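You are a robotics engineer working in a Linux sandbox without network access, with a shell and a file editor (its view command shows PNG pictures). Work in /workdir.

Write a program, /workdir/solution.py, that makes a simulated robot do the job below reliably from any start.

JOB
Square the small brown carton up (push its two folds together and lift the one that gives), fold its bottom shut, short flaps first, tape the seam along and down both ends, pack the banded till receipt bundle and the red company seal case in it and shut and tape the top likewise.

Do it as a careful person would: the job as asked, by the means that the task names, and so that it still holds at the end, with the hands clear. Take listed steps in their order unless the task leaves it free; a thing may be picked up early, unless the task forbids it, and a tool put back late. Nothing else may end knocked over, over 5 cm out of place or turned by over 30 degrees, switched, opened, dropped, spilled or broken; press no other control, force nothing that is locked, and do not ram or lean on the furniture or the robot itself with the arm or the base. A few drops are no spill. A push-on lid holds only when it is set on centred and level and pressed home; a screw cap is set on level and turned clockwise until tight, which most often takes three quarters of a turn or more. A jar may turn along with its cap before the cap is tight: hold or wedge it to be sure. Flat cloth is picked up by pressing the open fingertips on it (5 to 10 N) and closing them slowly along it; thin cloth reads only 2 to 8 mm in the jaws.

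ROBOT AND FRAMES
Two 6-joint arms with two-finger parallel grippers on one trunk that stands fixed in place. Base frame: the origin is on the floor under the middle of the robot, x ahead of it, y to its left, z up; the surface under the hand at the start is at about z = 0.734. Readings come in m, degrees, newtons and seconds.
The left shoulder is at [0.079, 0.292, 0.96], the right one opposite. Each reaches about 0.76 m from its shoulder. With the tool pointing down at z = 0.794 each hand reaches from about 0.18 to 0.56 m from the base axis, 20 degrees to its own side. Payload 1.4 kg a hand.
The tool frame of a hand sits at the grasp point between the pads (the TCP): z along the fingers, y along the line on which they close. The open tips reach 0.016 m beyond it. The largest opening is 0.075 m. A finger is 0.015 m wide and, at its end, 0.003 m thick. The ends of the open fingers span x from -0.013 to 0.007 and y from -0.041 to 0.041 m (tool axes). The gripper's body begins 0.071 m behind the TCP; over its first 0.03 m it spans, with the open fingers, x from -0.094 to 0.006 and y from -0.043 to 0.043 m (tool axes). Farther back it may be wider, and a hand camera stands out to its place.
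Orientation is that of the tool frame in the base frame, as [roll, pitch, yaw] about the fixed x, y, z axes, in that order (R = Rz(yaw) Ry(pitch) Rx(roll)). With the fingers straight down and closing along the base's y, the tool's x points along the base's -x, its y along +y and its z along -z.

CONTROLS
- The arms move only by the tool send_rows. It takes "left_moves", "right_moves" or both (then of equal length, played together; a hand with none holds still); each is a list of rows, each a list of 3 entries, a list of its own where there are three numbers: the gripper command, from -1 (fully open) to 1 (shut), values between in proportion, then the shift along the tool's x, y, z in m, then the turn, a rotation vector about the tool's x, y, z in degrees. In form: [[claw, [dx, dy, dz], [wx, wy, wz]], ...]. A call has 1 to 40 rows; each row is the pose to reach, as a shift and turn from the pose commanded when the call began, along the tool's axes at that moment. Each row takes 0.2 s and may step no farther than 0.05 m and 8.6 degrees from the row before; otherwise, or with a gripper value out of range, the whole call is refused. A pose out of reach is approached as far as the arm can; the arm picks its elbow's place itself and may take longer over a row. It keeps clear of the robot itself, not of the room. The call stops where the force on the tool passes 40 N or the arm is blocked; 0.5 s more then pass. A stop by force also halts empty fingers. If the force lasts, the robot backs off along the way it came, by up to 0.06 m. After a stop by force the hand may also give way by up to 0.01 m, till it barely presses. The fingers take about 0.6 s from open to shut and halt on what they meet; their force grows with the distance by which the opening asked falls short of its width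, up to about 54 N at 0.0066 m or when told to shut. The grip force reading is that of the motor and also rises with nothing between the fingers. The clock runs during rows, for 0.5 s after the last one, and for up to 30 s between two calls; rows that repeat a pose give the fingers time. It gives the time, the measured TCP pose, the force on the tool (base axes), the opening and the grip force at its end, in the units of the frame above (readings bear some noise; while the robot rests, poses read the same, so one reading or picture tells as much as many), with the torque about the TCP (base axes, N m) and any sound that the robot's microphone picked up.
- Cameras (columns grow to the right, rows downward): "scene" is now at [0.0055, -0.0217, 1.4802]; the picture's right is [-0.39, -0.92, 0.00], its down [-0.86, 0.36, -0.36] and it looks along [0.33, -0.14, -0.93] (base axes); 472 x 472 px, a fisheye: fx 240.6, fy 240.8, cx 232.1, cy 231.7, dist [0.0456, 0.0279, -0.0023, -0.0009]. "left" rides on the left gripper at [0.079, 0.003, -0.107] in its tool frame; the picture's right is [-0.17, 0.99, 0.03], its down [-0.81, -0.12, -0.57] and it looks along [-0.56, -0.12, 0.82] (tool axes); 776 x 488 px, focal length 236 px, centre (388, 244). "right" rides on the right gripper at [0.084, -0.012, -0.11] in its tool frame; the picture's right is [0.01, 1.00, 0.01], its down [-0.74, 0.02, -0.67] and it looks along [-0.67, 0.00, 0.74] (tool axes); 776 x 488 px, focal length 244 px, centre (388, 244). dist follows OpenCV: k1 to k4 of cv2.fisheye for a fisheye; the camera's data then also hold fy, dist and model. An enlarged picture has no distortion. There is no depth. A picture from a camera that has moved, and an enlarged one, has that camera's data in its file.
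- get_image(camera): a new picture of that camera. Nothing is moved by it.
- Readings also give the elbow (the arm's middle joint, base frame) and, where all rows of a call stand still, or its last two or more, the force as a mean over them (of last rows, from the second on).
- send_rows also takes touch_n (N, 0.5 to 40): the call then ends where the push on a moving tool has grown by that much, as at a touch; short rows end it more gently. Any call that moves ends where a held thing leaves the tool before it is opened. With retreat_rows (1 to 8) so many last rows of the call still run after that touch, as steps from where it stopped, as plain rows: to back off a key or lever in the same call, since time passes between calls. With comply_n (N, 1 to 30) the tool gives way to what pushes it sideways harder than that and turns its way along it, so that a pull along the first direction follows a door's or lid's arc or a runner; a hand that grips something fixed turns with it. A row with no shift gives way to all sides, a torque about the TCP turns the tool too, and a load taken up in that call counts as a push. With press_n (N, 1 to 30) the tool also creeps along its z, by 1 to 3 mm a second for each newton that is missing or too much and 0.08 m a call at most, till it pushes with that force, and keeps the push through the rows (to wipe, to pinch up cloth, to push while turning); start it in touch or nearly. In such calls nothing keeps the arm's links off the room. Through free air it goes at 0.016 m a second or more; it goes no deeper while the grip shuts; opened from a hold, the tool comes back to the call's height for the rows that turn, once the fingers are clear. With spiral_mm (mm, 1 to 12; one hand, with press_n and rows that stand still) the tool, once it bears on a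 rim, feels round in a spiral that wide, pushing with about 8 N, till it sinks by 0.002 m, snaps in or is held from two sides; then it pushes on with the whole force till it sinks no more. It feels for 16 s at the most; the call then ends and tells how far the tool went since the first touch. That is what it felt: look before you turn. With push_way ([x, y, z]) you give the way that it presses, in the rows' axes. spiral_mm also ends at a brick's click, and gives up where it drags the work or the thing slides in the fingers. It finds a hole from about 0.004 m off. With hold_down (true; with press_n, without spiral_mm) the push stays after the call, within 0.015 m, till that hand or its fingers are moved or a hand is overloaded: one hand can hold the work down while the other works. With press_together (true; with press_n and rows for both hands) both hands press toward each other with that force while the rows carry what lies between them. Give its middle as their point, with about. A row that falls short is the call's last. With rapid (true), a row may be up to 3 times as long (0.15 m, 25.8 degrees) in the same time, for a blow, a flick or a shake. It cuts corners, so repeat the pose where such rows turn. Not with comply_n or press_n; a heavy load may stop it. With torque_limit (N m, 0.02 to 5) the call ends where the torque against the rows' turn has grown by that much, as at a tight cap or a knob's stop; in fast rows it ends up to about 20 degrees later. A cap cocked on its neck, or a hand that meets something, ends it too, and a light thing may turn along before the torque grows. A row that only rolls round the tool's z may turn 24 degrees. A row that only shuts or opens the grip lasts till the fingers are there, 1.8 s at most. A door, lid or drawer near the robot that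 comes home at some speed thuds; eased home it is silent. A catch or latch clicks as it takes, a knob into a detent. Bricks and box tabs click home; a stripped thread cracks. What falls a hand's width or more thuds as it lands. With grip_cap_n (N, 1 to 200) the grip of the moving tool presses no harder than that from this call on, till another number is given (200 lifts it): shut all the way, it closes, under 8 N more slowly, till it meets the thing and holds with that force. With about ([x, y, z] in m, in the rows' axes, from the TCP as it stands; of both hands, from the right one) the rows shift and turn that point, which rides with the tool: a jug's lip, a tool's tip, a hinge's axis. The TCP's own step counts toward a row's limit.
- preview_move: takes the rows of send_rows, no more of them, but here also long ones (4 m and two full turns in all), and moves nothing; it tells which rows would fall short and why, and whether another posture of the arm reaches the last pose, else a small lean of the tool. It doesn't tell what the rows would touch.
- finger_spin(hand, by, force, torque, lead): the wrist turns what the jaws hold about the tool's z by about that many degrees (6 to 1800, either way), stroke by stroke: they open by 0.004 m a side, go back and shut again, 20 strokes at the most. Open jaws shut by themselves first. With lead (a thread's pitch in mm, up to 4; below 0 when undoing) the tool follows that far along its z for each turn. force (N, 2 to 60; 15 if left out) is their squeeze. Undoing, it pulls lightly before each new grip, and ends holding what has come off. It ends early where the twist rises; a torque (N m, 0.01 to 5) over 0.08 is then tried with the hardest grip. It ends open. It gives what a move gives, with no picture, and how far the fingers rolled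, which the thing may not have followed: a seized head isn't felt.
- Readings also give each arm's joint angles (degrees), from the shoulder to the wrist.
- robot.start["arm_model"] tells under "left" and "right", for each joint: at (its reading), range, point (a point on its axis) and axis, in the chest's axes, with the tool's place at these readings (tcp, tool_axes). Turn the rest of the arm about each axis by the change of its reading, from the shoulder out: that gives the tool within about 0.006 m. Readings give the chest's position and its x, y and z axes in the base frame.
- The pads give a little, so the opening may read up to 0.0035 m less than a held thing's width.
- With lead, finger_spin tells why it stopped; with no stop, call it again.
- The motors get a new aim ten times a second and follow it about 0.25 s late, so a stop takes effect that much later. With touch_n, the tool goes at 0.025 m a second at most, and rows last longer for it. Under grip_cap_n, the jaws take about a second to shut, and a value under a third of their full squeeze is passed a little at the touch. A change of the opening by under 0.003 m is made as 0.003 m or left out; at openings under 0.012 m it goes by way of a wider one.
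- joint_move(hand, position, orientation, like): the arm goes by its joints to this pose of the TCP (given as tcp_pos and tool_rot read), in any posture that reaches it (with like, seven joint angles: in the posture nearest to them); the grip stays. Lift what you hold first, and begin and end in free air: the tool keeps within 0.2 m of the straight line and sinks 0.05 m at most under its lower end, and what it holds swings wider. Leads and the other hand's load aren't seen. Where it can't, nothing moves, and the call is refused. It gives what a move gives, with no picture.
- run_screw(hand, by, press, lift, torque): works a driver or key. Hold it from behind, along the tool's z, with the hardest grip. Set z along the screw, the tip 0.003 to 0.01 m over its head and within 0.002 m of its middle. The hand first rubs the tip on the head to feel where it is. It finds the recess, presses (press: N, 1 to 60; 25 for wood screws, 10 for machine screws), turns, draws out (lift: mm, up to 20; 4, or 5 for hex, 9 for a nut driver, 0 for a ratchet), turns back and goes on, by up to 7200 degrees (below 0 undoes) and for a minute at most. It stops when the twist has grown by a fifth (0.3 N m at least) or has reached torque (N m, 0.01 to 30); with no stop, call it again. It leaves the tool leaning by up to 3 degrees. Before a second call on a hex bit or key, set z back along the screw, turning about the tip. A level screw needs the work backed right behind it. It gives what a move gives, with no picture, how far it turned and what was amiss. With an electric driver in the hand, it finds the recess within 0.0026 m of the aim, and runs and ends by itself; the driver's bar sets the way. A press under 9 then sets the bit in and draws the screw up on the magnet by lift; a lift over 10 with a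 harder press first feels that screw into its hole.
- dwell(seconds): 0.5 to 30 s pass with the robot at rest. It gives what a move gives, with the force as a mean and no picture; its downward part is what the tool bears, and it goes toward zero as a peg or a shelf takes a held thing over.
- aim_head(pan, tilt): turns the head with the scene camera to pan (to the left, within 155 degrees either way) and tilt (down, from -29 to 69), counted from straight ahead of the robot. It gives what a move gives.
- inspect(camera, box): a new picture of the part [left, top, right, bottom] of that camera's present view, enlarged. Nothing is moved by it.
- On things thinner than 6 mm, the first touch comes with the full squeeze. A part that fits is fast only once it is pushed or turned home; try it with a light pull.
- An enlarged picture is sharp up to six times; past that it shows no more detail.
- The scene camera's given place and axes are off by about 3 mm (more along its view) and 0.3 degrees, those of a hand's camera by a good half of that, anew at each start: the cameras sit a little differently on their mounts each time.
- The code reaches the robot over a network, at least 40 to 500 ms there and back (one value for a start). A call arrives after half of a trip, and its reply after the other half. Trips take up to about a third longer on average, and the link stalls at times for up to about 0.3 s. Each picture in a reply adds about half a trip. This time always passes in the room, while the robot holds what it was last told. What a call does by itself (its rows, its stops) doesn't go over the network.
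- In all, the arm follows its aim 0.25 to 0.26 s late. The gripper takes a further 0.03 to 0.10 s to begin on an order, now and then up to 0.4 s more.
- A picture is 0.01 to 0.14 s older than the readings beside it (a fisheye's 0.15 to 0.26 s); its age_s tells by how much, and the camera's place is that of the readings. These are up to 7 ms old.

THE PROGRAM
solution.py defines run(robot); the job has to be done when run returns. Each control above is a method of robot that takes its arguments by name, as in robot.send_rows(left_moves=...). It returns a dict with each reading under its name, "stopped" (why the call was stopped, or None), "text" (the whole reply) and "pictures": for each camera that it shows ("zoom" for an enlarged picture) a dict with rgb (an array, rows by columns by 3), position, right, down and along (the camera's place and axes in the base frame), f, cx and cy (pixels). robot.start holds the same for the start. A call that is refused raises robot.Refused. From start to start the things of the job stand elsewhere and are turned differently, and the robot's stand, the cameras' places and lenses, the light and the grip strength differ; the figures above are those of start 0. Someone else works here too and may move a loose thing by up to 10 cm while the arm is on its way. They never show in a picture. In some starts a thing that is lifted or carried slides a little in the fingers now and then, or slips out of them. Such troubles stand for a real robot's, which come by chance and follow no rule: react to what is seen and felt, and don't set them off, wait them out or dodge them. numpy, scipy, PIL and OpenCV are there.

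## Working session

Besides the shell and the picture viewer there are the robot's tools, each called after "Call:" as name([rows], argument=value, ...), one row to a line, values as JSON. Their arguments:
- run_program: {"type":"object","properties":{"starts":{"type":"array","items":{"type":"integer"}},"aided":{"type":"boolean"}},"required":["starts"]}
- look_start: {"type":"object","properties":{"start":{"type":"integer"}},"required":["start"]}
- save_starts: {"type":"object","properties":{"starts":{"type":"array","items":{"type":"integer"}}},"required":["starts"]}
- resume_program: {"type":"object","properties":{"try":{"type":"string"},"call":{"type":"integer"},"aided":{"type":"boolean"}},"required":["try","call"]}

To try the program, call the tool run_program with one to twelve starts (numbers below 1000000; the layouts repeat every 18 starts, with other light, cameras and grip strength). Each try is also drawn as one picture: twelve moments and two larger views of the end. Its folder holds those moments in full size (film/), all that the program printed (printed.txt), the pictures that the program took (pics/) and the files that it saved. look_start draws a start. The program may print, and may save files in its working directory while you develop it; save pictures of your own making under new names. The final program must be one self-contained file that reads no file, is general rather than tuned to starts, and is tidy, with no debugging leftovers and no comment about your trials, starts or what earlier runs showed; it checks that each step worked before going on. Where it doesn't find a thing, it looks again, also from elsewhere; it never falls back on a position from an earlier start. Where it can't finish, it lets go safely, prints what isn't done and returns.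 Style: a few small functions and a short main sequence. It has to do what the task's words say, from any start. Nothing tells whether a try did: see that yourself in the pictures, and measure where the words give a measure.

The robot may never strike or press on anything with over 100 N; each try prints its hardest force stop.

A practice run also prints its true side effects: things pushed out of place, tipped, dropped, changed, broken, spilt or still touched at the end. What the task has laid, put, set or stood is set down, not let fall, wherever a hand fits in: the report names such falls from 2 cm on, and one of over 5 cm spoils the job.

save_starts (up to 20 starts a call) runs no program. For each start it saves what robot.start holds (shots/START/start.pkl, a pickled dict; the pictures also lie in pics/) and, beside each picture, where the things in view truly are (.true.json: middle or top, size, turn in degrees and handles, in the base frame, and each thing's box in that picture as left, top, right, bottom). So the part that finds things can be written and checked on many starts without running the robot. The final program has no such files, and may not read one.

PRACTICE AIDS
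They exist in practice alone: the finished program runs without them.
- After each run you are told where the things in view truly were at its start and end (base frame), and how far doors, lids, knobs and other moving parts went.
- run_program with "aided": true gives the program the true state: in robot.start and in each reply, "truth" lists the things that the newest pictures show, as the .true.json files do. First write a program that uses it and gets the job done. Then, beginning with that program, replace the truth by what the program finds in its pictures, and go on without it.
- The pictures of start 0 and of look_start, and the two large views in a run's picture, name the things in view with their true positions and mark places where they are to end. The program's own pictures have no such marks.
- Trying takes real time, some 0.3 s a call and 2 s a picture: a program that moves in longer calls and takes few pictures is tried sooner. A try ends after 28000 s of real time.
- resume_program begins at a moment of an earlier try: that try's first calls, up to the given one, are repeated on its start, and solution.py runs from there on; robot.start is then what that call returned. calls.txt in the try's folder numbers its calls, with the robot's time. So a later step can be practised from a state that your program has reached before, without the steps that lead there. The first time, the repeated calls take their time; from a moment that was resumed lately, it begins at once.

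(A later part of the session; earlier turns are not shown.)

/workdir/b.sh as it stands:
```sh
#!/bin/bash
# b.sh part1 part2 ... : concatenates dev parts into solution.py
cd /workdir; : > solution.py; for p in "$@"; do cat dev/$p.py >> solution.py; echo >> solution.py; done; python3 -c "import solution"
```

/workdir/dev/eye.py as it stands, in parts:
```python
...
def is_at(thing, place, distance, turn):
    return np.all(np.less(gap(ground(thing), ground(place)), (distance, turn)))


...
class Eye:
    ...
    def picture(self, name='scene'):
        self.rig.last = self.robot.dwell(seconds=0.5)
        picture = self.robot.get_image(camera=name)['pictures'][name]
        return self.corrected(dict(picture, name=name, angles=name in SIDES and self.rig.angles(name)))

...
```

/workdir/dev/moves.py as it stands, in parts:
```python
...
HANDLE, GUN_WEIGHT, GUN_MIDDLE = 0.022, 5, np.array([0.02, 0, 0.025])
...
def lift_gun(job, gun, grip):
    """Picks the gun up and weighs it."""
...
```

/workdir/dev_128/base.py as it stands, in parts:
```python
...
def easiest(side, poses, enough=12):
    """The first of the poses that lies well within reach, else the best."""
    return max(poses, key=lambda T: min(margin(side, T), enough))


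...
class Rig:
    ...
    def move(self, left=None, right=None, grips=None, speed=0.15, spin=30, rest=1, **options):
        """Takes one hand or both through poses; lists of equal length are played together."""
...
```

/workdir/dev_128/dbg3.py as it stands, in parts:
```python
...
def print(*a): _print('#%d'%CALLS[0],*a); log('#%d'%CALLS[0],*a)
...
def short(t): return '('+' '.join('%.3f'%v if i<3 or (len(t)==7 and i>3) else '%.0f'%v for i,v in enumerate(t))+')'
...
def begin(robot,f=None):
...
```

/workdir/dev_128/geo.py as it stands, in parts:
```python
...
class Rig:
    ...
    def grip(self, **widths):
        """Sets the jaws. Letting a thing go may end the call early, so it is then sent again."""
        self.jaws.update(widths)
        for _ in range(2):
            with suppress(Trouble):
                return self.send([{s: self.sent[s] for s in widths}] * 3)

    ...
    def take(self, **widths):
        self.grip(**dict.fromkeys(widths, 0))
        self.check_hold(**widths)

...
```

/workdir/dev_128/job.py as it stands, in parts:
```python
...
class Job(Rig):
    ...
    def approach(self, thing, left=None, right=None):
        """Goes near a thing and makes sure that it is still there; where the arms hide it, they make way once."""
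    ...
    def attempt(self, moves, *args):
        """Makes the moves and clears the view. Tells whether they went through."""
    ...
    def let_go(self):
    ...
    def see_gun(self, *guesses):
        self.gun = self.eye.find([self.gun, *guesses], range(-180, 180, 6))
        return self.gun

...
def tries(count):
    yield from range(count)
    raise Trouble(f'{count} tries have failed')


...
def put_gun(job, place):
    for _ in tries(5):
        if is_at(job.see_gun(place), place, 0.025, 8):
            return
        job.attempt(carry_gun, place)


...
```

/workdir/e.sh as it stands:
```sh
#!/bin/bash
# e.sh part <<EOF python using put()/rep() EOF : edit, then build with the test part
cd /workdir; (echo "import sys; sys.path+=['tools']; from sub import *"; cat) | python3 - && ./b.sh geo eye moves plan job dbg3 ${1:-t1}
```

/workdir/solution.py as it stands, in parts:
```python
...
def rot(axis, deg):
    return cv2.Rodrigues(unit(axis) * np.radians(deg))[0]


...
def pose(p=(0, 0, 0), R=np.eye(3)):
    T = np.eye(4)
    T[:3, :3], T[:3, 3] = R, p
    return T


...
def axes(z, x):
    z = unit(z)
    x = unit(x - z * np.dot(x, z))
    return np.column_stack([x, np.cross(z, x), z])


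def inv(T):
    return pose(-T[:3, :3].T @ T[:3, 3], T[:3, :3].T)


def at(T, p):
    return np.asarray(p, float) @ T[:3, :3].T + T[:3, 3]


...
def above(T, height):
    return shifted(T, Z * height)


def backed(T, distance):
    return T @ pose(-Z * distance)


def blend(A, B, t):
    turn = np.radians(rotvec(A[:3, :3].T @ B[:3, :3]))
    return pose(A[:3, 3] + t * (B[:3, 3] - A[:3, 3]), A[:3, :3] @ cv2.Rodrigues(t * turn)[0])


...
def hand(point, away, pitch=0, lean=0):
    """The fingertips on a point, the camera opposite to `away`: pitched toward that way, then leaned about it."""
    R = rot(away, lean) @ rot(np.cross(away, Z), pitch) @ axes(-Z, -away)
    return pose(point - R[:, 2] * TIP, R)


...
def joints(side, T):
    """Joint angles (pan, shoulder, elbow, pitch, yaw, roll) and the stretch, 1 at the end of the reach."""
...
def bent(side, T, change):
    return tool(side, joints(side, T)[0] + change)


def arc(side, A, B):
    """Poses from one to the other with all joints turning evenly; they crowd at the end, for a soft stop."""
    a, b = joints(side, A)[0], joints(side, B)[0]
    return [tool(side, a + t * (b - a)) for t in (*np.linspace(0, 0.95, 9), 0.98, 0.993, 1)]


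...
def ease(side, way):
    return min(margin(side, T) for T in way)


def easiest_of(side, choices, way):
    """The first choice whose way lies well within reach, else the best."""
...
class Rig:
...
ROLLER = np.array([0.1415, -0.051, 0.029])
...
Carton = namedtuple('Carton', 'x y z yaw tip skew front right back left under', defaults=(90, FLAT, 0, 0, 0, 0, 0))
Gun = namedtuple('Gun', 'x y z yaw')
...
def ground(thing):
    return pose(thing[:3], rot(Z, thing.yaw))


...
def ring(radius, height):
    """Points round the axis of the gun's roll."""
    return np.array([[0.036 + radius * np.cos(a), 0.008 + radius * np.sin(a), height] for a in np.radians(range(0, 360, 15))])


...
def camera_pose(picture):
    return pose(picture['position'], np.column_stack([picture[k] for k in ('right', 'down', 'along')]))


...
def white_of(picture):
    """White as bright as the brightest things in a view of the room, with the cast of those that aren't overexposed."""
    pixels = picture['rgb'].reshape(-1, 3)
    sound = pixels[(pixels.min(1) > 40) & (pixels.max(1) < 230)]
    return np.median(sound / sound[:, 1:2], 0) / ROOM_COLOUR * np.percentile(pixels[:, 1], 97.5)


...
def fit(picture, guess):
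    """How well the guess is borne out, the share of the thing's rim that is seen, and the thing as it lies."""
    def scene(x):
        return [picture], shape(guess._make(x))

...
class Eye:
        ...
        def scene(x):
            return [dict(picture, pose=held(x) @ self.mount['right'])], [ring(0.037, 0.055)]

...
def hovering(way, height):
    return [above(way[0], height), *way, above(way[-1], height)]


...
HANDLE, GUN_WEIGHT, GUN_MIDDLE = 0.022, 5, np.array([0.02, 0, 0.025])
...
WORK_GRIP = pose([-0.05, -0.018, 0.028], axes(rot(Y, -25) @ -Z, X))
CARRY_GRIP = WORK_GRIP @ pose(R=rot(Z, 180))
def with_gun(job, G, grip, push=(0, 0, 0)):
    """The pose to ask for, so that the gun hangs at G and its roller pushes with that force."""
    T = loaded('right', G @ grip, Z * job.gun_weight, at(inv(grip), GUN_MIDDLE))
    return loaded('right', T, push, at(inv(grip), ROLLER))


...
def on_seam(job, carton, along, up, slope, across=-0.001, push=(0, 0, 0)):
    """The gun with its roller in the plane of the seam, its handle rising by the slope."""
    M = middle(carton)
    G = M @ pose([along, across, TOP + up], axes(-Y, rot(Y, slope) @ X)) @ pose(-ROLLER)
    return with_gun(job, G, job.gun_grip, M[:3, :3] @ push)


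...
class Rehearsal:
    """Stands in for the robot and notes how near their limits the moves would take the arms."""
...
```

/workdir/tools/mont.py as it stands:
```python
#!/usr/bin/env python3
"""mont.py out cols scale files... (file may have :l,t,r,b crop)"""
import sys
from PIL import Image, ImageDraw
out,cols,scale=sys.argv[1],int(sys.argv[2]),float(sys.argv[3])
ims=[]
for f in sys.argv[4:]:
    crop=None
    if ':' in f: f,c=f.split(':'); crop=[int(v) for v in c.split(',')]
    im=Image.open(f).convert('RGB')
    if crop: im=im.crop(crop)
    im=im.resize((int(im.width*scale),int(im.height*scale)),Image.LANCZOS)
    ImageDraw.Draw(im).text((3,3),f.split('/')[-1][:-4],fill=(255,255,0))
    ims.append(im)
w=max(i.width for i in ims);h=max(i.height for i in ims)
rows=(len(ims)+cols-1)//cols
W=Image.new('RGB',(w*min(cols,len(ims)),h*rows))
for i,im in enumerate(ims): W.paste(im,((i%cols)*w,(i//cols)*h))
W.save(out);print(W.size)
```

View /workdir/runs/128_start228/film.png

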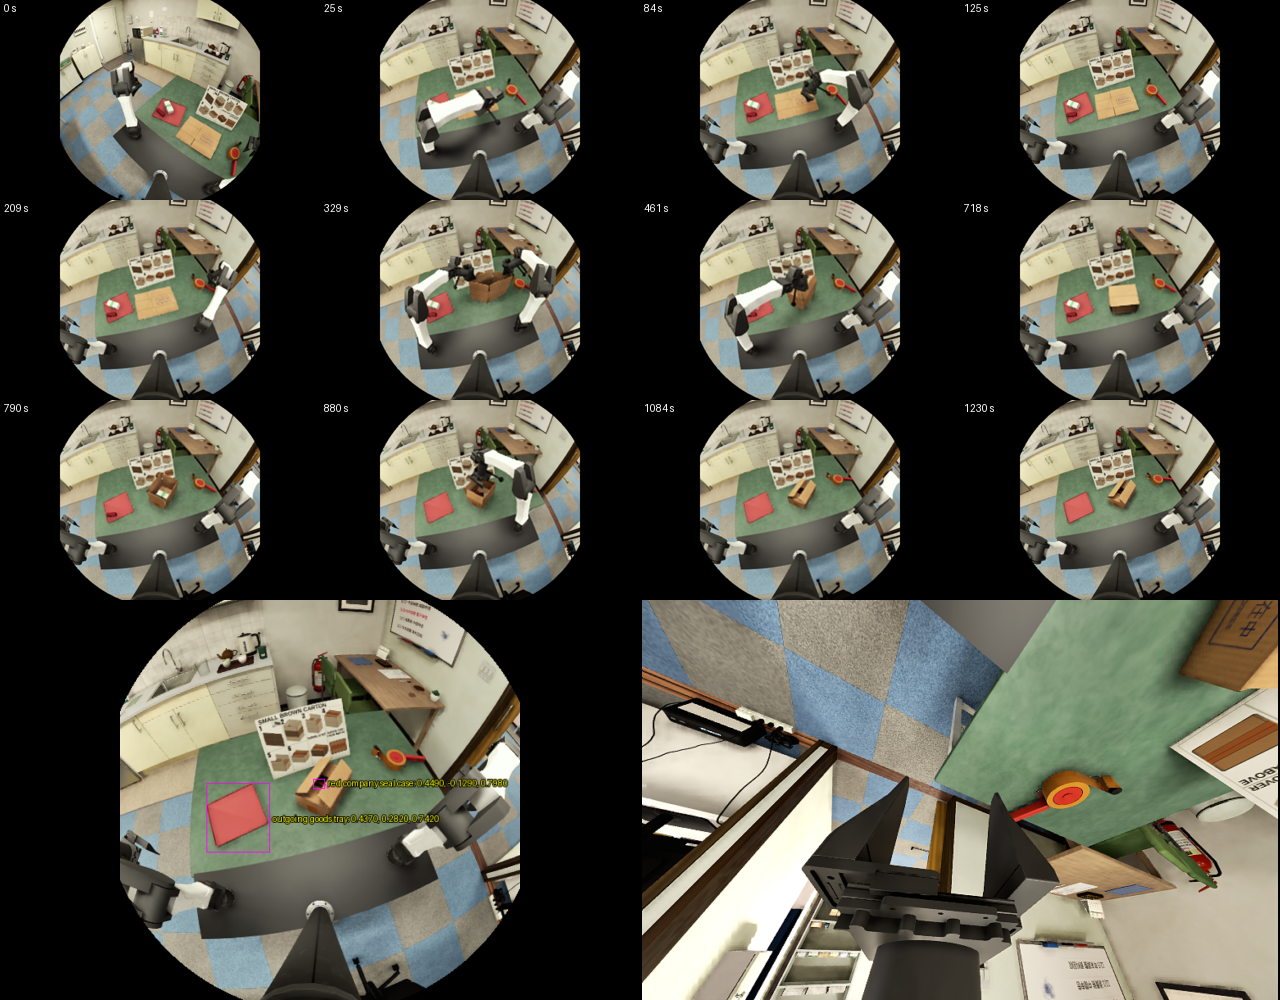

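View /workdir/runs/128_start233/film.png

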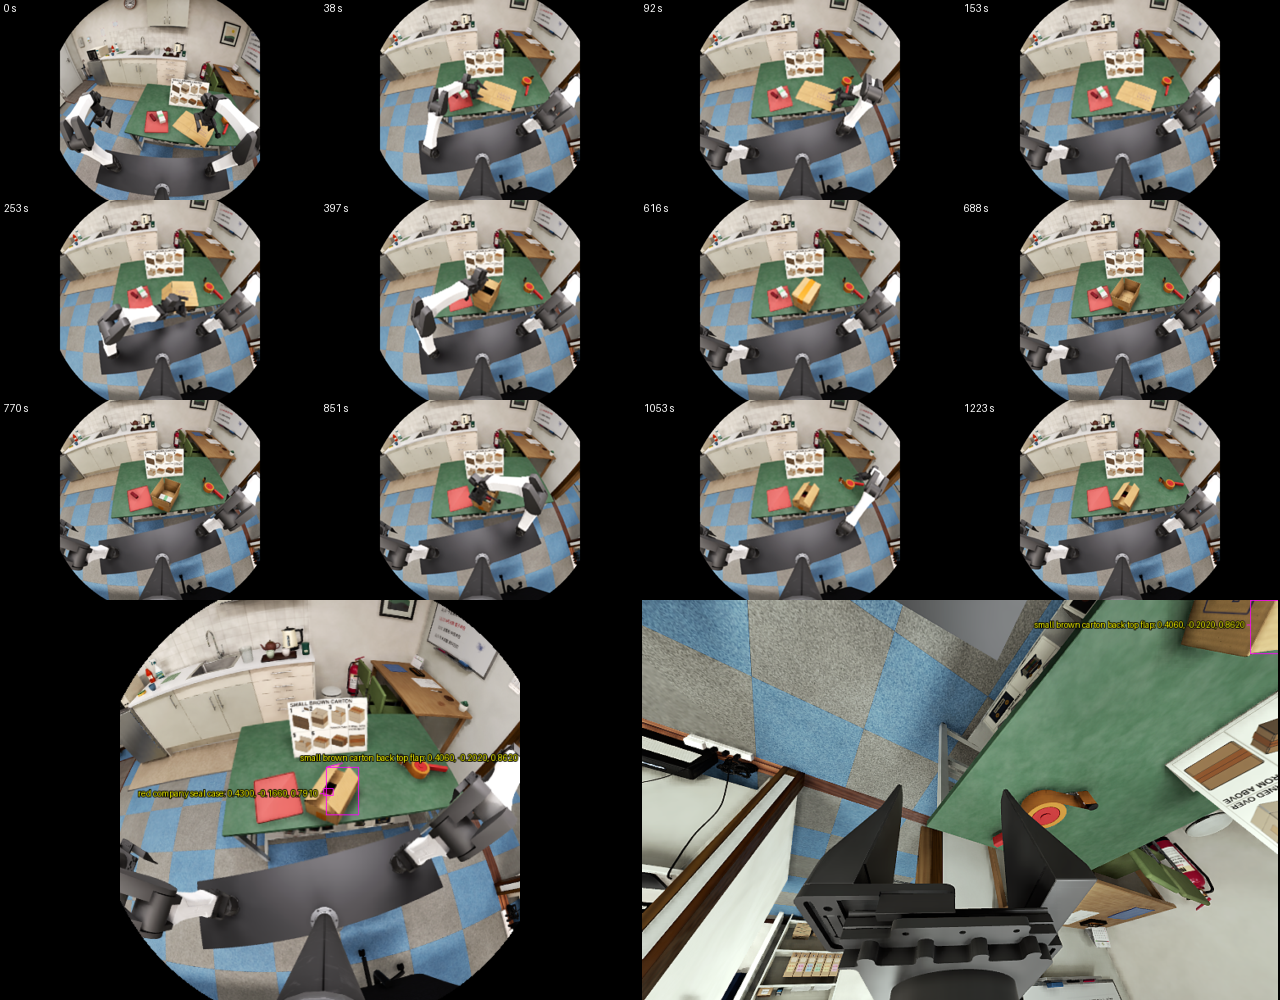

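```bash
cd /workdir && cat dev/dbg3.py; cat dev/all.py dev/t1.py; ls runs/128_start233/pics | grep png | tail -24 | tr '\n' ' '; P=runs/128_start228/pics; python3 tools/mont.py /tmp/m.png 4 0.5 $P/489_zoom.png $P/490_zoom.png $P/494_zoom.png $P/498_right.png $P/513_zoom.png $P/514_zoom.png $P/515_zoom.png $P/607_zoom.png
```

```text
import re,pickle,time,os,glob,traceback
np.set_printoptions(precision=3, suppress=True, linewidth=200)
TRUTH={}; LOG=[]; CALLS=[0]; JOB=[]; OUT=[]
_print=print
def log(*a): OUT.append(' '.join(map(str,a))); open('log.txt','w').write('\n'.join(OUT)+'\n')
def print(*a): _print('#%d'%CALLS[0],*a); log('#%d'%CALLS[0],*a)
class Spy:
    def __init__(s,r): s.r=r; s.start=r.start; s.Refused=r.Refused; s.note(r.start)
    def note(s,r):
        if r.get('truth'):
            s.fresh={t['name'].replace('small brown carton','c').strip():t for t in r['truth']}
            for n in ('outgoing goods tray','carton leaflet')+((NAMES['Bundle'],NAMES['Case']) if JOB and not JOB[0].eye.red else ()):
                if n in s.fresh:
                    if n in TRUTH and np.linalg.norm(d:=np.subtract(s.fresh[n]['centre'],TRUTH[n]['centre']))>.003: print('PUSHED',n[-7:],(d*1e3).round(),s.fresh[n]['yaw']-TRUTH[n]['yaw'],'since',TRUTH[n]['n'])
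                    s.fresh[n]['n']=CALLS[0]
            TRUTH.update(s.fresh)
        h=''.join(re.findall('heard:(.*)',r.get('text','')))
        if h: (print if re.sub('rip|snap|[, ]','',h) else log)('   heard',h)
        return r
    def __getattr__(s,n):
        if n=='fresh': return {}
        def f(**k):
            r=getattr(s.r,n)(**k); CALLS[0]+=1; return s.note(r)
        return f
def errs(g,sides=SIDES):
    return ' '.join('%s e%s F%s'%(s[0],np.round((g.where(s)[:3,3]-g.goal[s][:3,3])*1000).astype(int),np.round(g.last[s+'_force']).astype(int)) for s in sides)
def short(t): return '('+' '.join('%.3f'%v if i<3 or (len(t)==7 and i>3) else '%.0f'%v for i,v in enumerate(t))+')'
def brief():
    o=[]; T=JOB[0].robot.fresh
    for n,t in sorted(T.items()):
        if 'wall' in n and n!=max(k for k in T if 'wall' in k): continue
        if 'now' in t and 'flap' in n and (abs(t['now'])<3 or 'bottom' in n and JOB[0].carton and JOB[0].carton.under and abs(t['now']-90)<2): continue
        if 'now' in t: o.append('%s=%.0f' % (''.join(w[0] for w in n.split()[1:]).upper(), t['now']))
    for a,b in (('c','c back wall'),('c left wall','c right wall')):
        if a in T and b in T: o.append('%s y%s t%s'%((np.add(T[a]['centre'],T[b]['centre'])/2),T[a].get('yaw'),T[a].get('tilt'))); break
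    return ' '.join(o)
NAMES={'Gun':'red tape gun','Bundle':'banded till receipt bundle','Case':'red company seal case'}
def note(kind,*a):
    if not JOB: return
    if kind=='place': log(' place %.0f'%a[0][0],short(a[0][1][:4]))
    if kind=='tips' and isinstance(a[0],Job): log('   tips',*[(at(inv(middle(a[2]))@a[0].where(s),Z*TIP)*1000).round() for s in SIDES],'aim',(at(inv(middle(a[2]))@a[1][0],Z*TIP)*1000).round(),'lead',*a[3][:,3:].round())
    if kind=='square' and isinstance(a[0],Job): log('   square',a[2],*[(tips(inv(ground(a[1]))@a[0].where(s))*1000).round() for s in SIDES],'span %.0f lag %.0f'%(span(*map(a[0].where,SIDES))*1000,span(a[0].where('right'),a[0].goal['right'])*1000))
    if kind=='short': log('  !!',[l[:200] for l in a[0].split('\n') if 'short by' in l or 'stop' in l],[f.name+':%d'%f.lineno for f in traceback.extract_stack()[-6:-3]])
    if kind=='weight': log('   weight %.1f'%a[0].gun_weight,errs(a[0],['right']))
    if kind=='hand': log(' #%d hand %.2f'%(CALLS[0],a[0]),short(a[1]),(at(inv(ground(a[2])),a[1][:3])*1000).round(),errs(JOB[0],['left']),brief())
    if kind=='grip':
        g=JOB[0].robot.fresh.get('red tape gun'); G=JOB[0].where('right')@inv(WORK_GRIP); d=g and at(inv(G),[g['centre'],g['handles'][0]])
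        log('   grip %.1f %.1f %.1f'%tuple(a[0]*[1e3,1e3,1]),'%.2f'%a[1],g and 'true %s droop %.1f'%((d[0]*1000).round(),np.degrees((d[1]-d[0])[2]/.094)))
    if kind=='item':
        F=JOB[0].robot.fresh; c=F.get('c inside') or F.get('c'); M=c and inv(pose(c.get('centre') or c.get('top'),rot(Z,c['yaw'])))
        if c: log('  item',*[(n[:6],(at(M,t['centre'])*1000).round(),(t['yaw']-c['yaw'])%180,t.get('tilt')) for n,t in F.items() if n in (NAMES['Bundle'],NAMES['Case'])])
    if kind=='steer' and isinstance(a[0],Job): log('   steer %.0f'%(a[1]*1e3),((a[2]-Z*TOP)*1e3).round())
    if kind=='lane': log('  lane',np.round(a[1],2))
    if kind=='still': log(' #%d still %.2f %.0f mm %.0f'%(CALLS[0],a[0],*np.multiply(gap(ground(a[1]),ground(a[2])),[1000,1])))
    if kind=='survey':
        log(' survey %.2f'%a[3],short(a[0].carton[:4]),a[0].error); pickle.dump(dict(pics=a[2],truth=dict(TRUTH),wide=a[0].eye.wide,mount=a[0].eye.mount,place0=a[0].carton[:4]),open('D.pkl','wb'))
    if kind=='plan': pickle.dump(dict(p=a[0],carton=tuple(a[1]),gun=tuple(a[2]),truth=dict(TRUTH)),open('P.pkl','wb'))
    if kind=='find':
        p,gs,t,sh=a; T=JOB[0].robot.fresh.get(NAMES.get(type(t).__name__))
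        log(' #%d see %.2f'%(CALLS[0],sh),short(t),'|',brief() if isinstance(t,Carton) else T and (T['centre'],T.get('yaw'),T.get('tilt')) or '')
        if sh<.7: LOG.append(dict(n=CALLS[0],p=p,guesses=[(type(g).__name__,tuple(g)) for g in gs],thing=(type(t).__name__,tuple(t)),share=sh,truth=dict(JOB[0].robot.fresh))); pickle.dump(LOG,open('L.pkl','wb'))
ALL=[s for v in STEPS.values() for s in v]
def save(job,k):
    S={k:(type(v).__name__,tuple(v)) for k,v in vars(job).items() if isinstance(v,tuple) and hasattr(v,'_fields')}
    pickle.dump(dict(k=k,S=S,w=job.gun_weight,error=job.error,eye={k:getattr(job.eye,k) for k in ('wide','mount','white','error','red')}),open('S%d.pkl'%CALLS[0],'wb')); log('=== #%d t=%.0f'%(CALLS[0],job.last['clock']),k,ALL[k].__name__ if k<len(ALL) else 'END')
def begin(robot,f=None):
    robot=Spy(robot)
    if f is None: job=Job(robot); job.k=0
    else:
        job=Job.__new__(Job); Rig.__init__(job,robot); D=pickle.load(open('/workdir/runs/'+f,'rb')); job.error=D['error']; job.eye=Eye.__new__(Eye); vars(job.eye).update({'red':0,**D['eye']},rig=job,robot=robot); job.k=D.get('k'); job.gun_grip=WORK_GRIP; job.gun_weight=D.get('w',GUN_WEIGHT)
        for k,(t,v) in D['S'].items(): setattr(job,k,globals()[t](*v))
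        for s in SIDES: job.goal[s]=job.where(s)
        CALLS[0]+=int(f.split('/S')[1][:-4])
    JOB.append(job); return job
def play(job,n=99):
    try:
        for k in range(job.k,min(job.k+n,len(ALL))): ALL[k](job); save(job,k+1)
        print('OK')
    except Trouble as t: print('TROUBLE in',k,ALL[k].__name__,t)
def watch(job,label='',sides=SIDES):
    job.eye.zoom(job.carton._replace(tip=0,skew=90,under=0),job.carton); log('  #%d'%CALLS[0],label,errs(job,sides),'op',*['%.1f'%(job.opening(s)*1000) for s in sides],brief())
def watching(job,every=None,fast=.2):
    mv=job.move
    def move(left=None,right=None,**k):
        W=[None if w is None else np.reshape(w,(-1,4,4)) for w in (left,right)]; n=max(len(w) for w in W if w is not None); slow=k.get('speed',.15)<fast; e=every if every and slow else n
        for i in range(0,n,e):
            try: mv(*[None if w is None else w[i:i+e] for w in W],**k)
            finally:
                if slow: watch(job,sides=[s for s,w in zip(SIDES,W) if w is not None])
    job.move=move
LAGS=[]; _send=Rig.send
def _logged_send(s,aims,**o):
    before={k:joints(k,s.reading(k))[0] for k in aims[0]}; _send(s,aims,**o)
    for k in aims[0]: LAGS.append((CALLS[0],k,before[k],joints(k,s.sent[k])[0],joints(k,s.reading(k))[0],s.lead[k].copy(),[f.name for f in traceback.extract_stack()[-5:-1]],s.last[k+'_force'],s.opening(k),s.goal[k],s.where(k)))
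    pickle.dump(LAGS,open('J.pkl','wb'))
Rig.send=_logged_send
def run(robot): play(begin(robot))
def run(robot):
    job=begin(robot,'123_start218/S82.pkl'); job.carton=job.lying._replace(skew=6); play(job,3)
484_zoom.png 486_zoom.png 494_zoom.png 495_zoom.png 497_zoom.png 512_zoom.png 513_zoom.png 514_zoom.png 516_zoom.png 520_right.png 536_zoom.png 537_zoom.png 538_zoom.png 540_scene.png 541_zoom.png 550_zoom.png 559_zoom.png 568_zoom.png 578_zoom.png 595_zoom.png 604_zoom.png 613_zoom.png 623_zoom.png 632_zoom.png (1552, 488)
```

View /tmp/m.png

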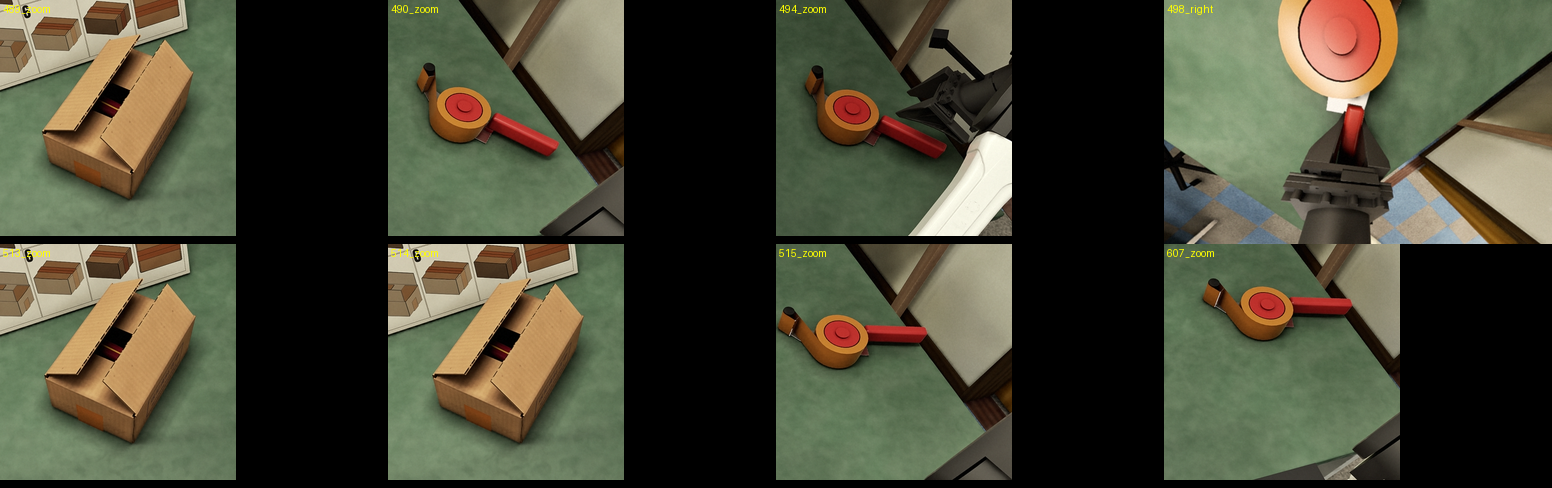

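```bash
cd /workdir && cat > /tmp/g.py <<'E'
import json,sys,numpy as np
from PIL import Image
from solution import *
np.set_printoptions(precision=3,suppress=True,linewidth=200)
def load(f,white):
    d=json.load(open(f+'.json')); d['rgb']=np.array(Image.open(f+'.png').convert('RGB')); d['pose']=camera_pose(d); d['white']=white; d['red']=0; return d
print(json.load(open('runs/128_start228/pics/515_zoom.json')))
for run,z,fs in (('128_start228',0.736,('490_zoom','607_zoom')),('128_start233',0.733,('513_zoom','632_zoom'))):
    import glob
    sc=sorted(glob.glob(f'runs/{run}/pics/*scene.png'))[1]
    w=white_of(dict(rgb=np.array(Image.open(sc).convert('RGB'))))
    for f in fs:
        p=load(f'runs/{run}/pics/{f}',w)
        best=max((fit(p,Gun(x,y,z,a))[1:] for x in (.42,.5) for y in (-.5,-.58) for a in (45,75)))
        print(run,f,round(best[0],2),np.array(best[1]))
        g=best[1]
        for turn in (0,180):
            print('  ',turn,[round(ease('right',[above(ground(g)@G,h) for h in (0,.08)]),0) for pitch in (-55,-40,-25,-10,5,20,35) for G in [pose([-0.05,-0.018,0.028],axes(rot(Y,pitch)@-Z,X))@pose(R=rot(Z,turn))]])
# path of the gun
job=Rehearsal(-100); c=Carton(.43,-.15,.735,-45,0,90,under=90); g=Gun(.42,-.56,.735,45)
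ready=on_seam(job,c,.15,.03,75); aside=bent('right',ready,[-30,0,0,0,0,0])
for T in arc('right',with_gun(job,above(ground(g),.045),WORK_GRIP),aside)[:9]+arc('right',aside,ready)[2:9:2]:
    G=T@inv(WORK_GRIP); pts=np.vstack([at(G,ring(.054,.005)),at(G,ring(.054,.053)),at(G,[ROLLER])])
    print(at(G,GUN_MIDDLE),'low %.3f'%(pts[:,2].min()-.735),'yaw %.0f'%np.degrees(np.arctan2(G[1,0],G[0,0])),'z',G[:3,2],joints('right',T)[0].round())
E
PYTHONPATH=$PYTHONPATH:/workdir python3 /tmp/g.py; grep -l "held thing left" runs/*/printed.txt | wc -l; grep -h "held thing left" runs/*/printed.txt | cut -c1-60 | sed 's/^#[0-9]* //' | sort | uniq -c
```

```text
{'position': [0.0183, -0.0173, 1.4895], 'right': [-0.2589, -0.9659, 0.0], 'down': [-0.8366, 0.2242, -0.4998], 'along': [0.4828, -0.1294, -0.8661], 'f': 869.1, 'cx': -237.9, 'cy': 366.5, 'age_s': 0.211}
128_start228 490_zoom 0.81 [ 0.45  -0.584  0.736 39.939]
   0 [np.float64(2.0), np.float64(9.0), np.float64(12.0), np.float64(11.0), np.float64(9.0), np.float64(4.0), np.float64(-3.0)]
   180 [np.float64(9.0), np.float64(11.0), np.float64(10.0), np.float64(7.0), np.float64(3.0), np.float64(-4.0), np.float64(-12.0)]
128_start228 607_zoom 0.79 [ 0.524 -0.597  0.736 72.537]
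   0 [np.float64(-87.0), np.float64(-73.0), np.float64(-61.0), np.float64(-50.0), np.float64(-39.0), np.float64(-29.0), np.float64(-21.0)]
   180 [np.float64(-73.0), np.float64(-59.0), np.float64(-46.0), np.float64(-35.0), np.float64(-26.0), np.float64(-19.0), np.float64(-14.0)]
128_start233 513_zoom 0.89 [ 0.418 -0.66   0.733 24.418]
   0 [np.float64(8.0), np.float64(12.0), np.float64(11.0), np.float64(7.0), np.float64(2.0), np.float64(-8.0), np.float64(-17.0)]
   180 [np.float64(12.0), np.float64(10.0), np.float64(5.0), np.float64(-1.0), np.float64(-9.0), np.float64(-19.0), np.float64(-29.0)]
128_start233 632_zoom 0.2 [ 0.51  -0.632  0.733 70.56 ]
   0 [np.float64(-95.0), np.float64(-80.0), np.float64(-68.0), np.float64(-56.0), np.float64(-44.0), np.float64(-33.0), np.float64(-24.0)]
   180 [np.float64(-80.0), np.float64(-65.0), np.float64(-52.0), np.float64(-40.0), np.float64(-29.0), np.float64(-21.0), np.float64(-15.0)]
[ 0.445 -0.541  0.834] low 0.076 yaw 44 z [-0.074 -0.045  0.996] [-56.  54.  70.  61.  29.  78.]
[ 0.445 -0.522  0.855] low 0.084 yaw 60 z [-0.253  0.121  0.96 ] [-53.  48.  73.  55.  30.  64.]
[ 0.444 -0.508  0.871] low 0.085 yaw 74 z [-0.446  0.238  0.863] [-51.  42.  77.  48.  31.  51.]
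[ 0.444 -0.502  0.883] low 0.086 yaw 86 z [-0.631  0.294  0.718] [-48.  36.  81.  42.  32.  37.]
[ 0.448 -0.504  0.896] low 0.091 yaw 95 z [-0.791  0.285  0.542] [-45.  29.  85.  36.  33.  23.]
[ 0.459 -0.511  0.914] low 0.105 yaw 104 z [-0.909  0.216  0.356] [-42.  23.  89.  29.  34.  10.]
[ 0.475 -0.52   0.94 ] low 0.111 yaw 111 z [-0.979  0.097  0.18 ] [-39.  17.  93.  23.  35.  -4.]
[ 0.495 -0.528  0.978] low 0.125 yaw 121 z [-0.998 -0.053  0.032] [-37.  10.  97.  17.  36. -18.]
[ 0.515 -0.529  1.028] low 0.162 yaw -61 z [-0.974 -0.216 -0.075] [-34.   4. 101.  10.  37. -31.]
[ 0.547 -0.468  1.052] low 0.186 yaw -52 z [-0.91  -0.4   -0.106] [-26.   2. 102.   8.  37. -37.]
[ 0.564 -0.407  1.052] low 0.186 yaw -45 z [-0.854 -0.51  -0.106] [-18.   2. 102.   8.  37. -37.]
[ 0.574 -0.343  1.052] low 0.186 yaw -38 z [-0.784 -0.612 -0.106] [-11.   2. 102.   8.  37. -37.]
[ 0.575 -0.279  1.052] low 0.186 yaw -31 z [-0.702 -0.704 -0.106] [ -4.   2. 102.   8.  37. -37.]
15
      1    !! stopped in row 3 (left hand): the held thing left the 
      1    !! stopped in row 9 (left hand): the held thing left the 
      2   !! ['stopped in row 14 (left hand): the held thing le
      1   !! ['stopped in row 15 (left hand): the held thing le
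      1   !! ['stopped in row 4 (right hand): the held thing le
      1   !! ['stopped in row 5 (left hand): the held thing lef
      1   !! ['stopped in row 7 (left hand): the held thing lef
      1   !! ['stopped in row 8 (right hand): the held thing le
      1   !! ['stops so far: 1, the hardest at 40 N', 'stopped 
      1 <run_path>.Trouble: stopped in row 10 (right hand): the held
      1 <run_path>.Trouble: stopped in row 8 (right hand): the held 
      1 bring_near: stopped in row 7 (left hand): the held thin
      1 carry_gun: stopped in row 4 (right hand): the held thing lef
      1 carry_gun: stopped in row 5 (right hand): the held thing lef
      1 pack: stopped in row 10 (left hand): the held thing left the
      1 pack: stopped in row 5 (left hand): the held thing left
      1 use_gun: stopped in row 1 (right hand): the held thing left 
      1 use_gun: stopped in row 10 (left hand): the held thing 
      2 use_gun: stopped in row 14 (left hand): the held thing 
      1 use_gun: stopped in row 15 (left hand): the held thing 
      1 use_gun: stopped in row 4 (right hand): the held thing 
      1 use_gun: stopped in row 4 (right hand): the held thing left 
```

```bash
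cd /workdir && grep -n "CARRY_GRIP\|WORK_GRIP =" dev/*.py; ls runs/127_start224/*.pkl runs/127_start227/*.pkl runs/127_start223/*.pkl | tr '\n' ' '; cat > /tmp/g2.py <<'E'
import glob,json,numpy as np
from solution import *
def on_handle(G, along, turn, pitch, lean):
    return G @ hand([along, -0.018, 0.013 + abs(lean)/5000], rot(Z, turn) @ X, pitch, lean)
def near(g): return ease('right', hovering([ground(g) @ CARRY_GRIP], 0.08))
def fetch(gun,place):
    def way(c):
        part,lean,pitch,turn=c
        drag=[on_handle(blend(ground(gun),ground(place),t),-0.11,turn,pitch,lean*(1-t)) for t in np.linspace(0,part,4)]
        return [backed(drag[0],.07),*drag,backed(drag[-1],.07)]
    c=easiest_of('right',product((1,.5),(0,15,-15,30,-30),(0,20,-20,40,-40),(0,180)),way)
    G=blend(ground(gun),ground(place),c[0])
    return c,ease('right',way(c)),Gun(*G[:3,3],np.degrees(np.arctan2(G[1,0],G[0,0])))
ms=[]
for f in sorted(glob.glob('shots/*/pics/*scene.true.json'))[:200]:
    d=json.load(open(f)); d=d if isinstance(d,list) else d.get('things') or d
    for t in d:
        if t['name']=='red tape gun':
            ms.append(round(near(Gun(*t['centre'][:2],t['centre'][2]-.03,t['yaw']))))
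print(sorted(ms))
place=Gun(.44,-.58,.735,40)
for g in (Gun(.524,-.597,.735,72.5),Gun(.51,-.632,.735,70.5)): print(fetch(g,place))
for x,y in ((.44,-.58),(.5,-.5),(.52,-.6),(.58,-.55),(.58,-.65),(.45,-.72),(.35,-.5),(.65,-.45)):
    o=[]
    for yaw in range(-180,180,20):
        g=Gun(x,y,.735,yaw); s='?'
        for k in range(4):
            if near(g)>-3: s=str(k); break
            c,e,g=fetch(g,place)
            if e<-6: s='x'; break
        o.append(s)
    print(x,y,' '.join(o))
E
PYTHONPATH=$PYTHONPATH:/workdir python3 /tmp/g2.py
```

```text
dev/job.py:106:    lift_gun(job, job.gun, CARRY_GRIP)
dev/job.py:107:    set_gun(job, place, CARRY_GRIP)
dev/moves.py:195:WORK_GRIP = pose([-0.05, -0.018, 0.028], axes(rot(Y, -25) @ -Z, X))
dev/moves.py:196:CARRY_GRIP = WORK_GRIP @ pose(R=rot(Z, 180))
dev/plan.py:107:    for grip in (WORK_GRIP, CARRY_GRIP):
runs/127_start223/D.pkl runs/127_start223/J.pkl runs/127_start223/P.pkl runs/127_start223/S100.pkl runs/127_start223/S111.pkl runs/127_start223/S122.pkl runs/127_start223/S194.pkl runs/127_start223/S257.pkl runs/127_start223/S265.pkl runs/127_start223/S276.pkl runs/127_start223/S319.pkl runs/127_start223/S354.pkl runs/127_start223/S411.pkl runs/127_start223/S465.pkl runs/127_start223/S479.pkl runs/127_start223/S82.pkl runs/127_start224/D.pkl runs/127_start224/J.pkl runs/127_start224/P.pkl runs/127_start224/S106.pkl runs/127_start224/S117.pkl runs/127_start224/S128.pkl runs/127_start224/S200.pkl runs/127_start224/S263.pkl runs/127_start224/S271.pkl runs/127_start224/S282.pkl runs/127_start224/S325.pkl runs/127_start224/S351.pkl runs/127_start224/S405.pkl runs/127_start224/S459.pkl runs/127_start224/S473.pkl runs/127_start224/S83.pkl runs/127_start227/D.pkl runs/127_start227/J.pkl runs/127_start227/P.pkl runs/127_start227/S112.pkl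 runs/127_start227/S123.pkl runs/127_start227/S134.pkl runs/127_start227/S206.pkl runs/127_start227/S260.pkl runs/127_start227/S268.pkl runs/127_start227/S279.pkl runs/127_start227/S338.pkl runs/127_start227/S364.pkl runs/127_start227/S418.pkl runs/127_start227/S472.pkl runs/127_start227/S486.pkl runs/127_start227/S83.pkl [5, 5, 5, 6, 6, 11, 11, 11, 18, 18, 18, 18, 18, 18, 26, 26, 26, 27, 27, 27, 27, 28, 28, 28, 32, 32, 32, 32, 32, 37, 40, 40, 40, 40, 40, 44, 44, 44, 44, 47, 47, 47, 47, 47, 47, 47, 47, 47, 47, 47, 47, 57, 57, 57, 57, 57, 57, 57, 57, 61, 61, 61, 61, 61, 61, 61, 62, 62]
((1, 30, 20, 180), np.float64(13.58296246656604), Gun(x=np.float64(0.44), y=np.float64(-0.58), z=np.float64(0.735), yaw=np.float64(40.00000000000001)))
((1, 30, 20, 180), np.float64(13.582962466566013), Gun(x=np.float64(0.44), y=np.float64(-0.58), z=np.float64(0.735), yaw=np.float64(40.00000000000001)))
0.44 -0.58 2 2 0 0 0 0 0 0 0 0 0 0 0 1 1 1 2 2
0.5 -0.5 2 2 1 0 0 0 0 0 0 0 0 0 0 1 1 1 2 2
0.52 -0.6 1 3 1 1 0 0 0 0 0 0 0 1 1 1 2 2 1 1
0.58 -0.55 x 1 1 1 1 0 0 0 0 0 1 1 1 1 2 2 x x
0.58 -0.65 x x 1 1 1 1 1 0 1 1 1 1 1 1 x x x x
0.45 -0.72 1 3 1 1 0 0 0 0 0 1 1 1 1 2 2 x x 1
0.35 -0.5 1 1 0 0 0 0 0 0 0 0 0 0 0 1 1 1 1 1
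0.65 -0.45 x x x 1 1 1 1 0 0 0 1 1 1 2 2 1 x x
```

```bash
cd /workdir && cat > dev/t1.py <<'E'
def run(robot):
    job=begin(robot,'127_start224/S83.pkl')
    c=job.standing
    for n in (3,4,5,6):
        try:
            put_gun(job,job.gun_stand)
            lift_gun(job,job.gun,WORK_GRIP)
            aside=bent('right',on_seam(job,c,.15,.03,75),[-30,0,0,0,0,0])
            job.move(right=arc('right',job.goal['right'],aside)[1:n+1],speed=.22,spin=40)
            job.grip(right=.05); job.let_go(); job.eye.picture(); print('dropped at',n,short(job.see_gun()))
        except Trouble as t: print('T',n,t); return
    put_gun(job,job.gun_stand)
E
./e.sh t1 <<'E'
rep('moves','''def on_seam(''','''def drag_gun(job, gun, place):
    """Drags the gun by its handle toward a place. The hand may lean, and rights itself on the way."""
    def way(part, lean, turn, pitch):
        drag = [blend(ground(gun), ground(place), t) @ hand([-0.11, -0.018, 0.018], rot(Z, turn) @ X, pitch, lean * (1 - t))
                for t in np.linspace(0, part, 4)]
        return [backed(drag[0], 0.07), *drag, backed(drag[-1], 0.07)]

    tilts = (0, 20), (0, 40), (0, 0), (180, -20), (180, 0), (180, 20)
    poses = easiest('right', (way(part, lean, *tilt) for part in (1, 0.5) for lean in (0, 15, -15, 30, -30) for tilt in tilts))
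    job.jaws['right'] = 0.05
    job.approach(gun, right=poses[0])
    job.move(right=poses[1], speed=0.06)
    job.take(right=HANDLE)
    job.move(right=poses[2:-1], speed=0.08)
    job.grip(right=0.05)
    job.move(right=poses[-1])


def on_seam(''')
rep('job','''        job.attempt(carry_gun, place)
''','''        if ease('right', hovering([ground(job.gun) @ CARRY_GRIP], 0.08)) > -2:
            job.attempt(carry_gun, place)
        else:
            job.attempt(drag_gun, job.gun, job.gun_stand)
''')
rep('job','''    for _ in tries(5):
        if is_at(job.see_gun(place)''','''    for _ in tries(7):
        if is_at(job.see_gun(place)''')
E
```

```text
(no output)
```

Call:
resume_program(try="127_start224", call=83, aided=true)

```text
start 224: the program ran to its end; ended at 298 s after 92 calls; force stops 0; side effects: none; picture: runs/129_start224/film.png
truly, at the start (base frame, m): small brown carton middle [0.522, -0.103, 0.735], turned -100.0 degrees; banded till receipt bundle middle [0.523, 0.275, 0.758], turned 1.0 degrees; small brown carton inside top [0.478, -0.095, 0.811], turned -100.0 degrees; red company seal case middle [0.507, 0.179, 0.751], turned -95.0 degrees; small brown carton back bottom flap middle [0.407, -0.234, 0.744], turned to 0.0 degrees (shut 90.0, open 0.0); small brown carton right bottom flap middle [0.406, -0.265, 0.737], turned to -0.0 degrees (shut 90.0, open 0.0); small brown carton front bottom flap middle [0.434, -0.087, 0.735], turned to 0.0 degrees (shut 90.0, open 0.0); small brown carton left bottom flap middle [0.444, -0.058, 0.741], turned to 0.0 degrees (shut 90.0, open 0.0); small brown carton back wall middle [0.495, -0.25, 0.744], turned to 178.0 degrees (shut 90.0, open 0.0); small brown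 carton left wall middle [0.527, -0.073, 0.741], turned to 2.0 degrees (shut 90.0, open 0.0); small brown carton back top flap middle [0.582, -0.266, 0.744], turned to 0.0 degrees (shut 90.0, open 0.0); small brown carton front top flap middle [0.609, -0.119, 0.735], turned to 0.0 degrees (shut 90.0, open 0.0); small brown carton left top flap middle [0.611, -0.088, 0.741], turned to 0.0 degrees (shut 90.0, open 0.0)
truly, at the end (base frame, m): small brown carton middle [0.522, -0.103, 0.735], turned -100.0 degrees; banded till receipt bundle middle [0.523, 0.275, 0.758], turned 1.0 degrees; small brown carton inside top [0.478, -0.095, 0.811], turned -100.0 degrees; red company seal case middle [0.507, 0.179, 0.751], turned -95.0 degrees
truly, parts that move: small brown carton back bottom flap turns from 90 (shut) to 0 (open) degrees: 0 at the start, 0 to 0 on the way, 0 at the end; small brown carton right bottom flap turns from 90 (shut) to 0 (open) degrees: -0 at the start, -0 to -0 on the way, -0 at the end; small brown carton front bottom flap turns from 90 (shut) to 0 (open) degrees: 0 at the start, 0 to 0 on the way, 0 at the end; small brown carton left bottom flap turns from 90 (shut) to 0 (open) degrees: 0 at the start, 0 to 0 on the way, 0 at the end; small brown carton back wall turns from 90 (shut) to 0 (open) degrees: 178 at the start, 178 to 178 on the way, 178 at the end; small brown carton left wall turns from 90 (shut) to 0 (open) degrees: 2 at the start, 2 to 2 on the way, 2 at the end; small brown carton back top flap turns from 90 (shut) to 0 (open) degrees: 0 at the start, 0 to 0 on the way, 0 at the end; small brown carton front top flap turns from 90 (shut) to 0 (open) degrees: 0 at the start, 0 to 0 on the way, 0 at the end
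#112 dropped at 3 (0.596 -0.606 0.732 97)
#113 drag_gun: a place is out of reach
#122 drag_gun: a place is out of reach
#131 drag_gun: a place is out of reach
#140 drag_gun: a place is out of reach
#149 drag_gun: a place is out of reach
#158 drag_gun: a place is out of reach
#167 drag_gun: a place is out of reach
#175 T 4 7 tries have failed
```

```bash
cd /workdir && cat runs/129_start224/log.txt | cut -c1-200 | head -20; ls runs/129_start224/film; P=runs/129_start224/film; python3 tools/mont.py /tmp/m.png 4 0.8 $(ls $P/*.png | head -4) $(ls runs/129_start224/pics/*.png | head -12 | tail -4)
```

```text
 #87 see 0.80 (0.445 -0.605 0.732 41) | ([0.452, -0.607, 0.762], 40.0, 0)
 #89 still 0.81 1 mm 0
   grip -6.0 6.8 -19.1 0.34 true [ 5. -5. 31.] droop -0.3
   weight 5.7 r e[-10  -2 -31] F[-1  1 -8]
   weight 5.6 r e[-10  -3 -30] F[-2  2 -9]
 #109 see 0.00 (0.445 -0.605 0.732 41) | 
 #112 see 0.83 (0.596 -0.606 0.732 97) | 
#112 dropped at 3 (0.596 -0.606 0.732 97)
 #113 see 0.85 (0.596 -0.606 0.732 97) | 
#113 drag_gun: a place is out of reach
 #122 see 0.85 (0.596 -0.606 0.732 97) | 
#122 drag_gun: a place is out of reach
 #131 see 0.85 (0.596 -0.606 0.732 97) | 
#131 drag_gun: a place is out of reach
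 #140 see 0.85 (0.596 -0.606 0.732 97) | 
#140 drag_gun: a place is out of reach
 #149 see 0.85 (0.596 -0.606 0.732 97) | 
#149 drag_gun: a place is out of reach
 #158 see 0.84 (0.596 -0.606 0.732 97) | 
#158 drag_gun: a place is out of reach
00_0s.png
01_18s.png
02_36s.png
03_56s.png
04_76s.png
05_93s.png
06_136s.png
07_162s.png
08_190s.png
09_211s.png
10_253s.png
11_298s.png
(2048, 754)
```

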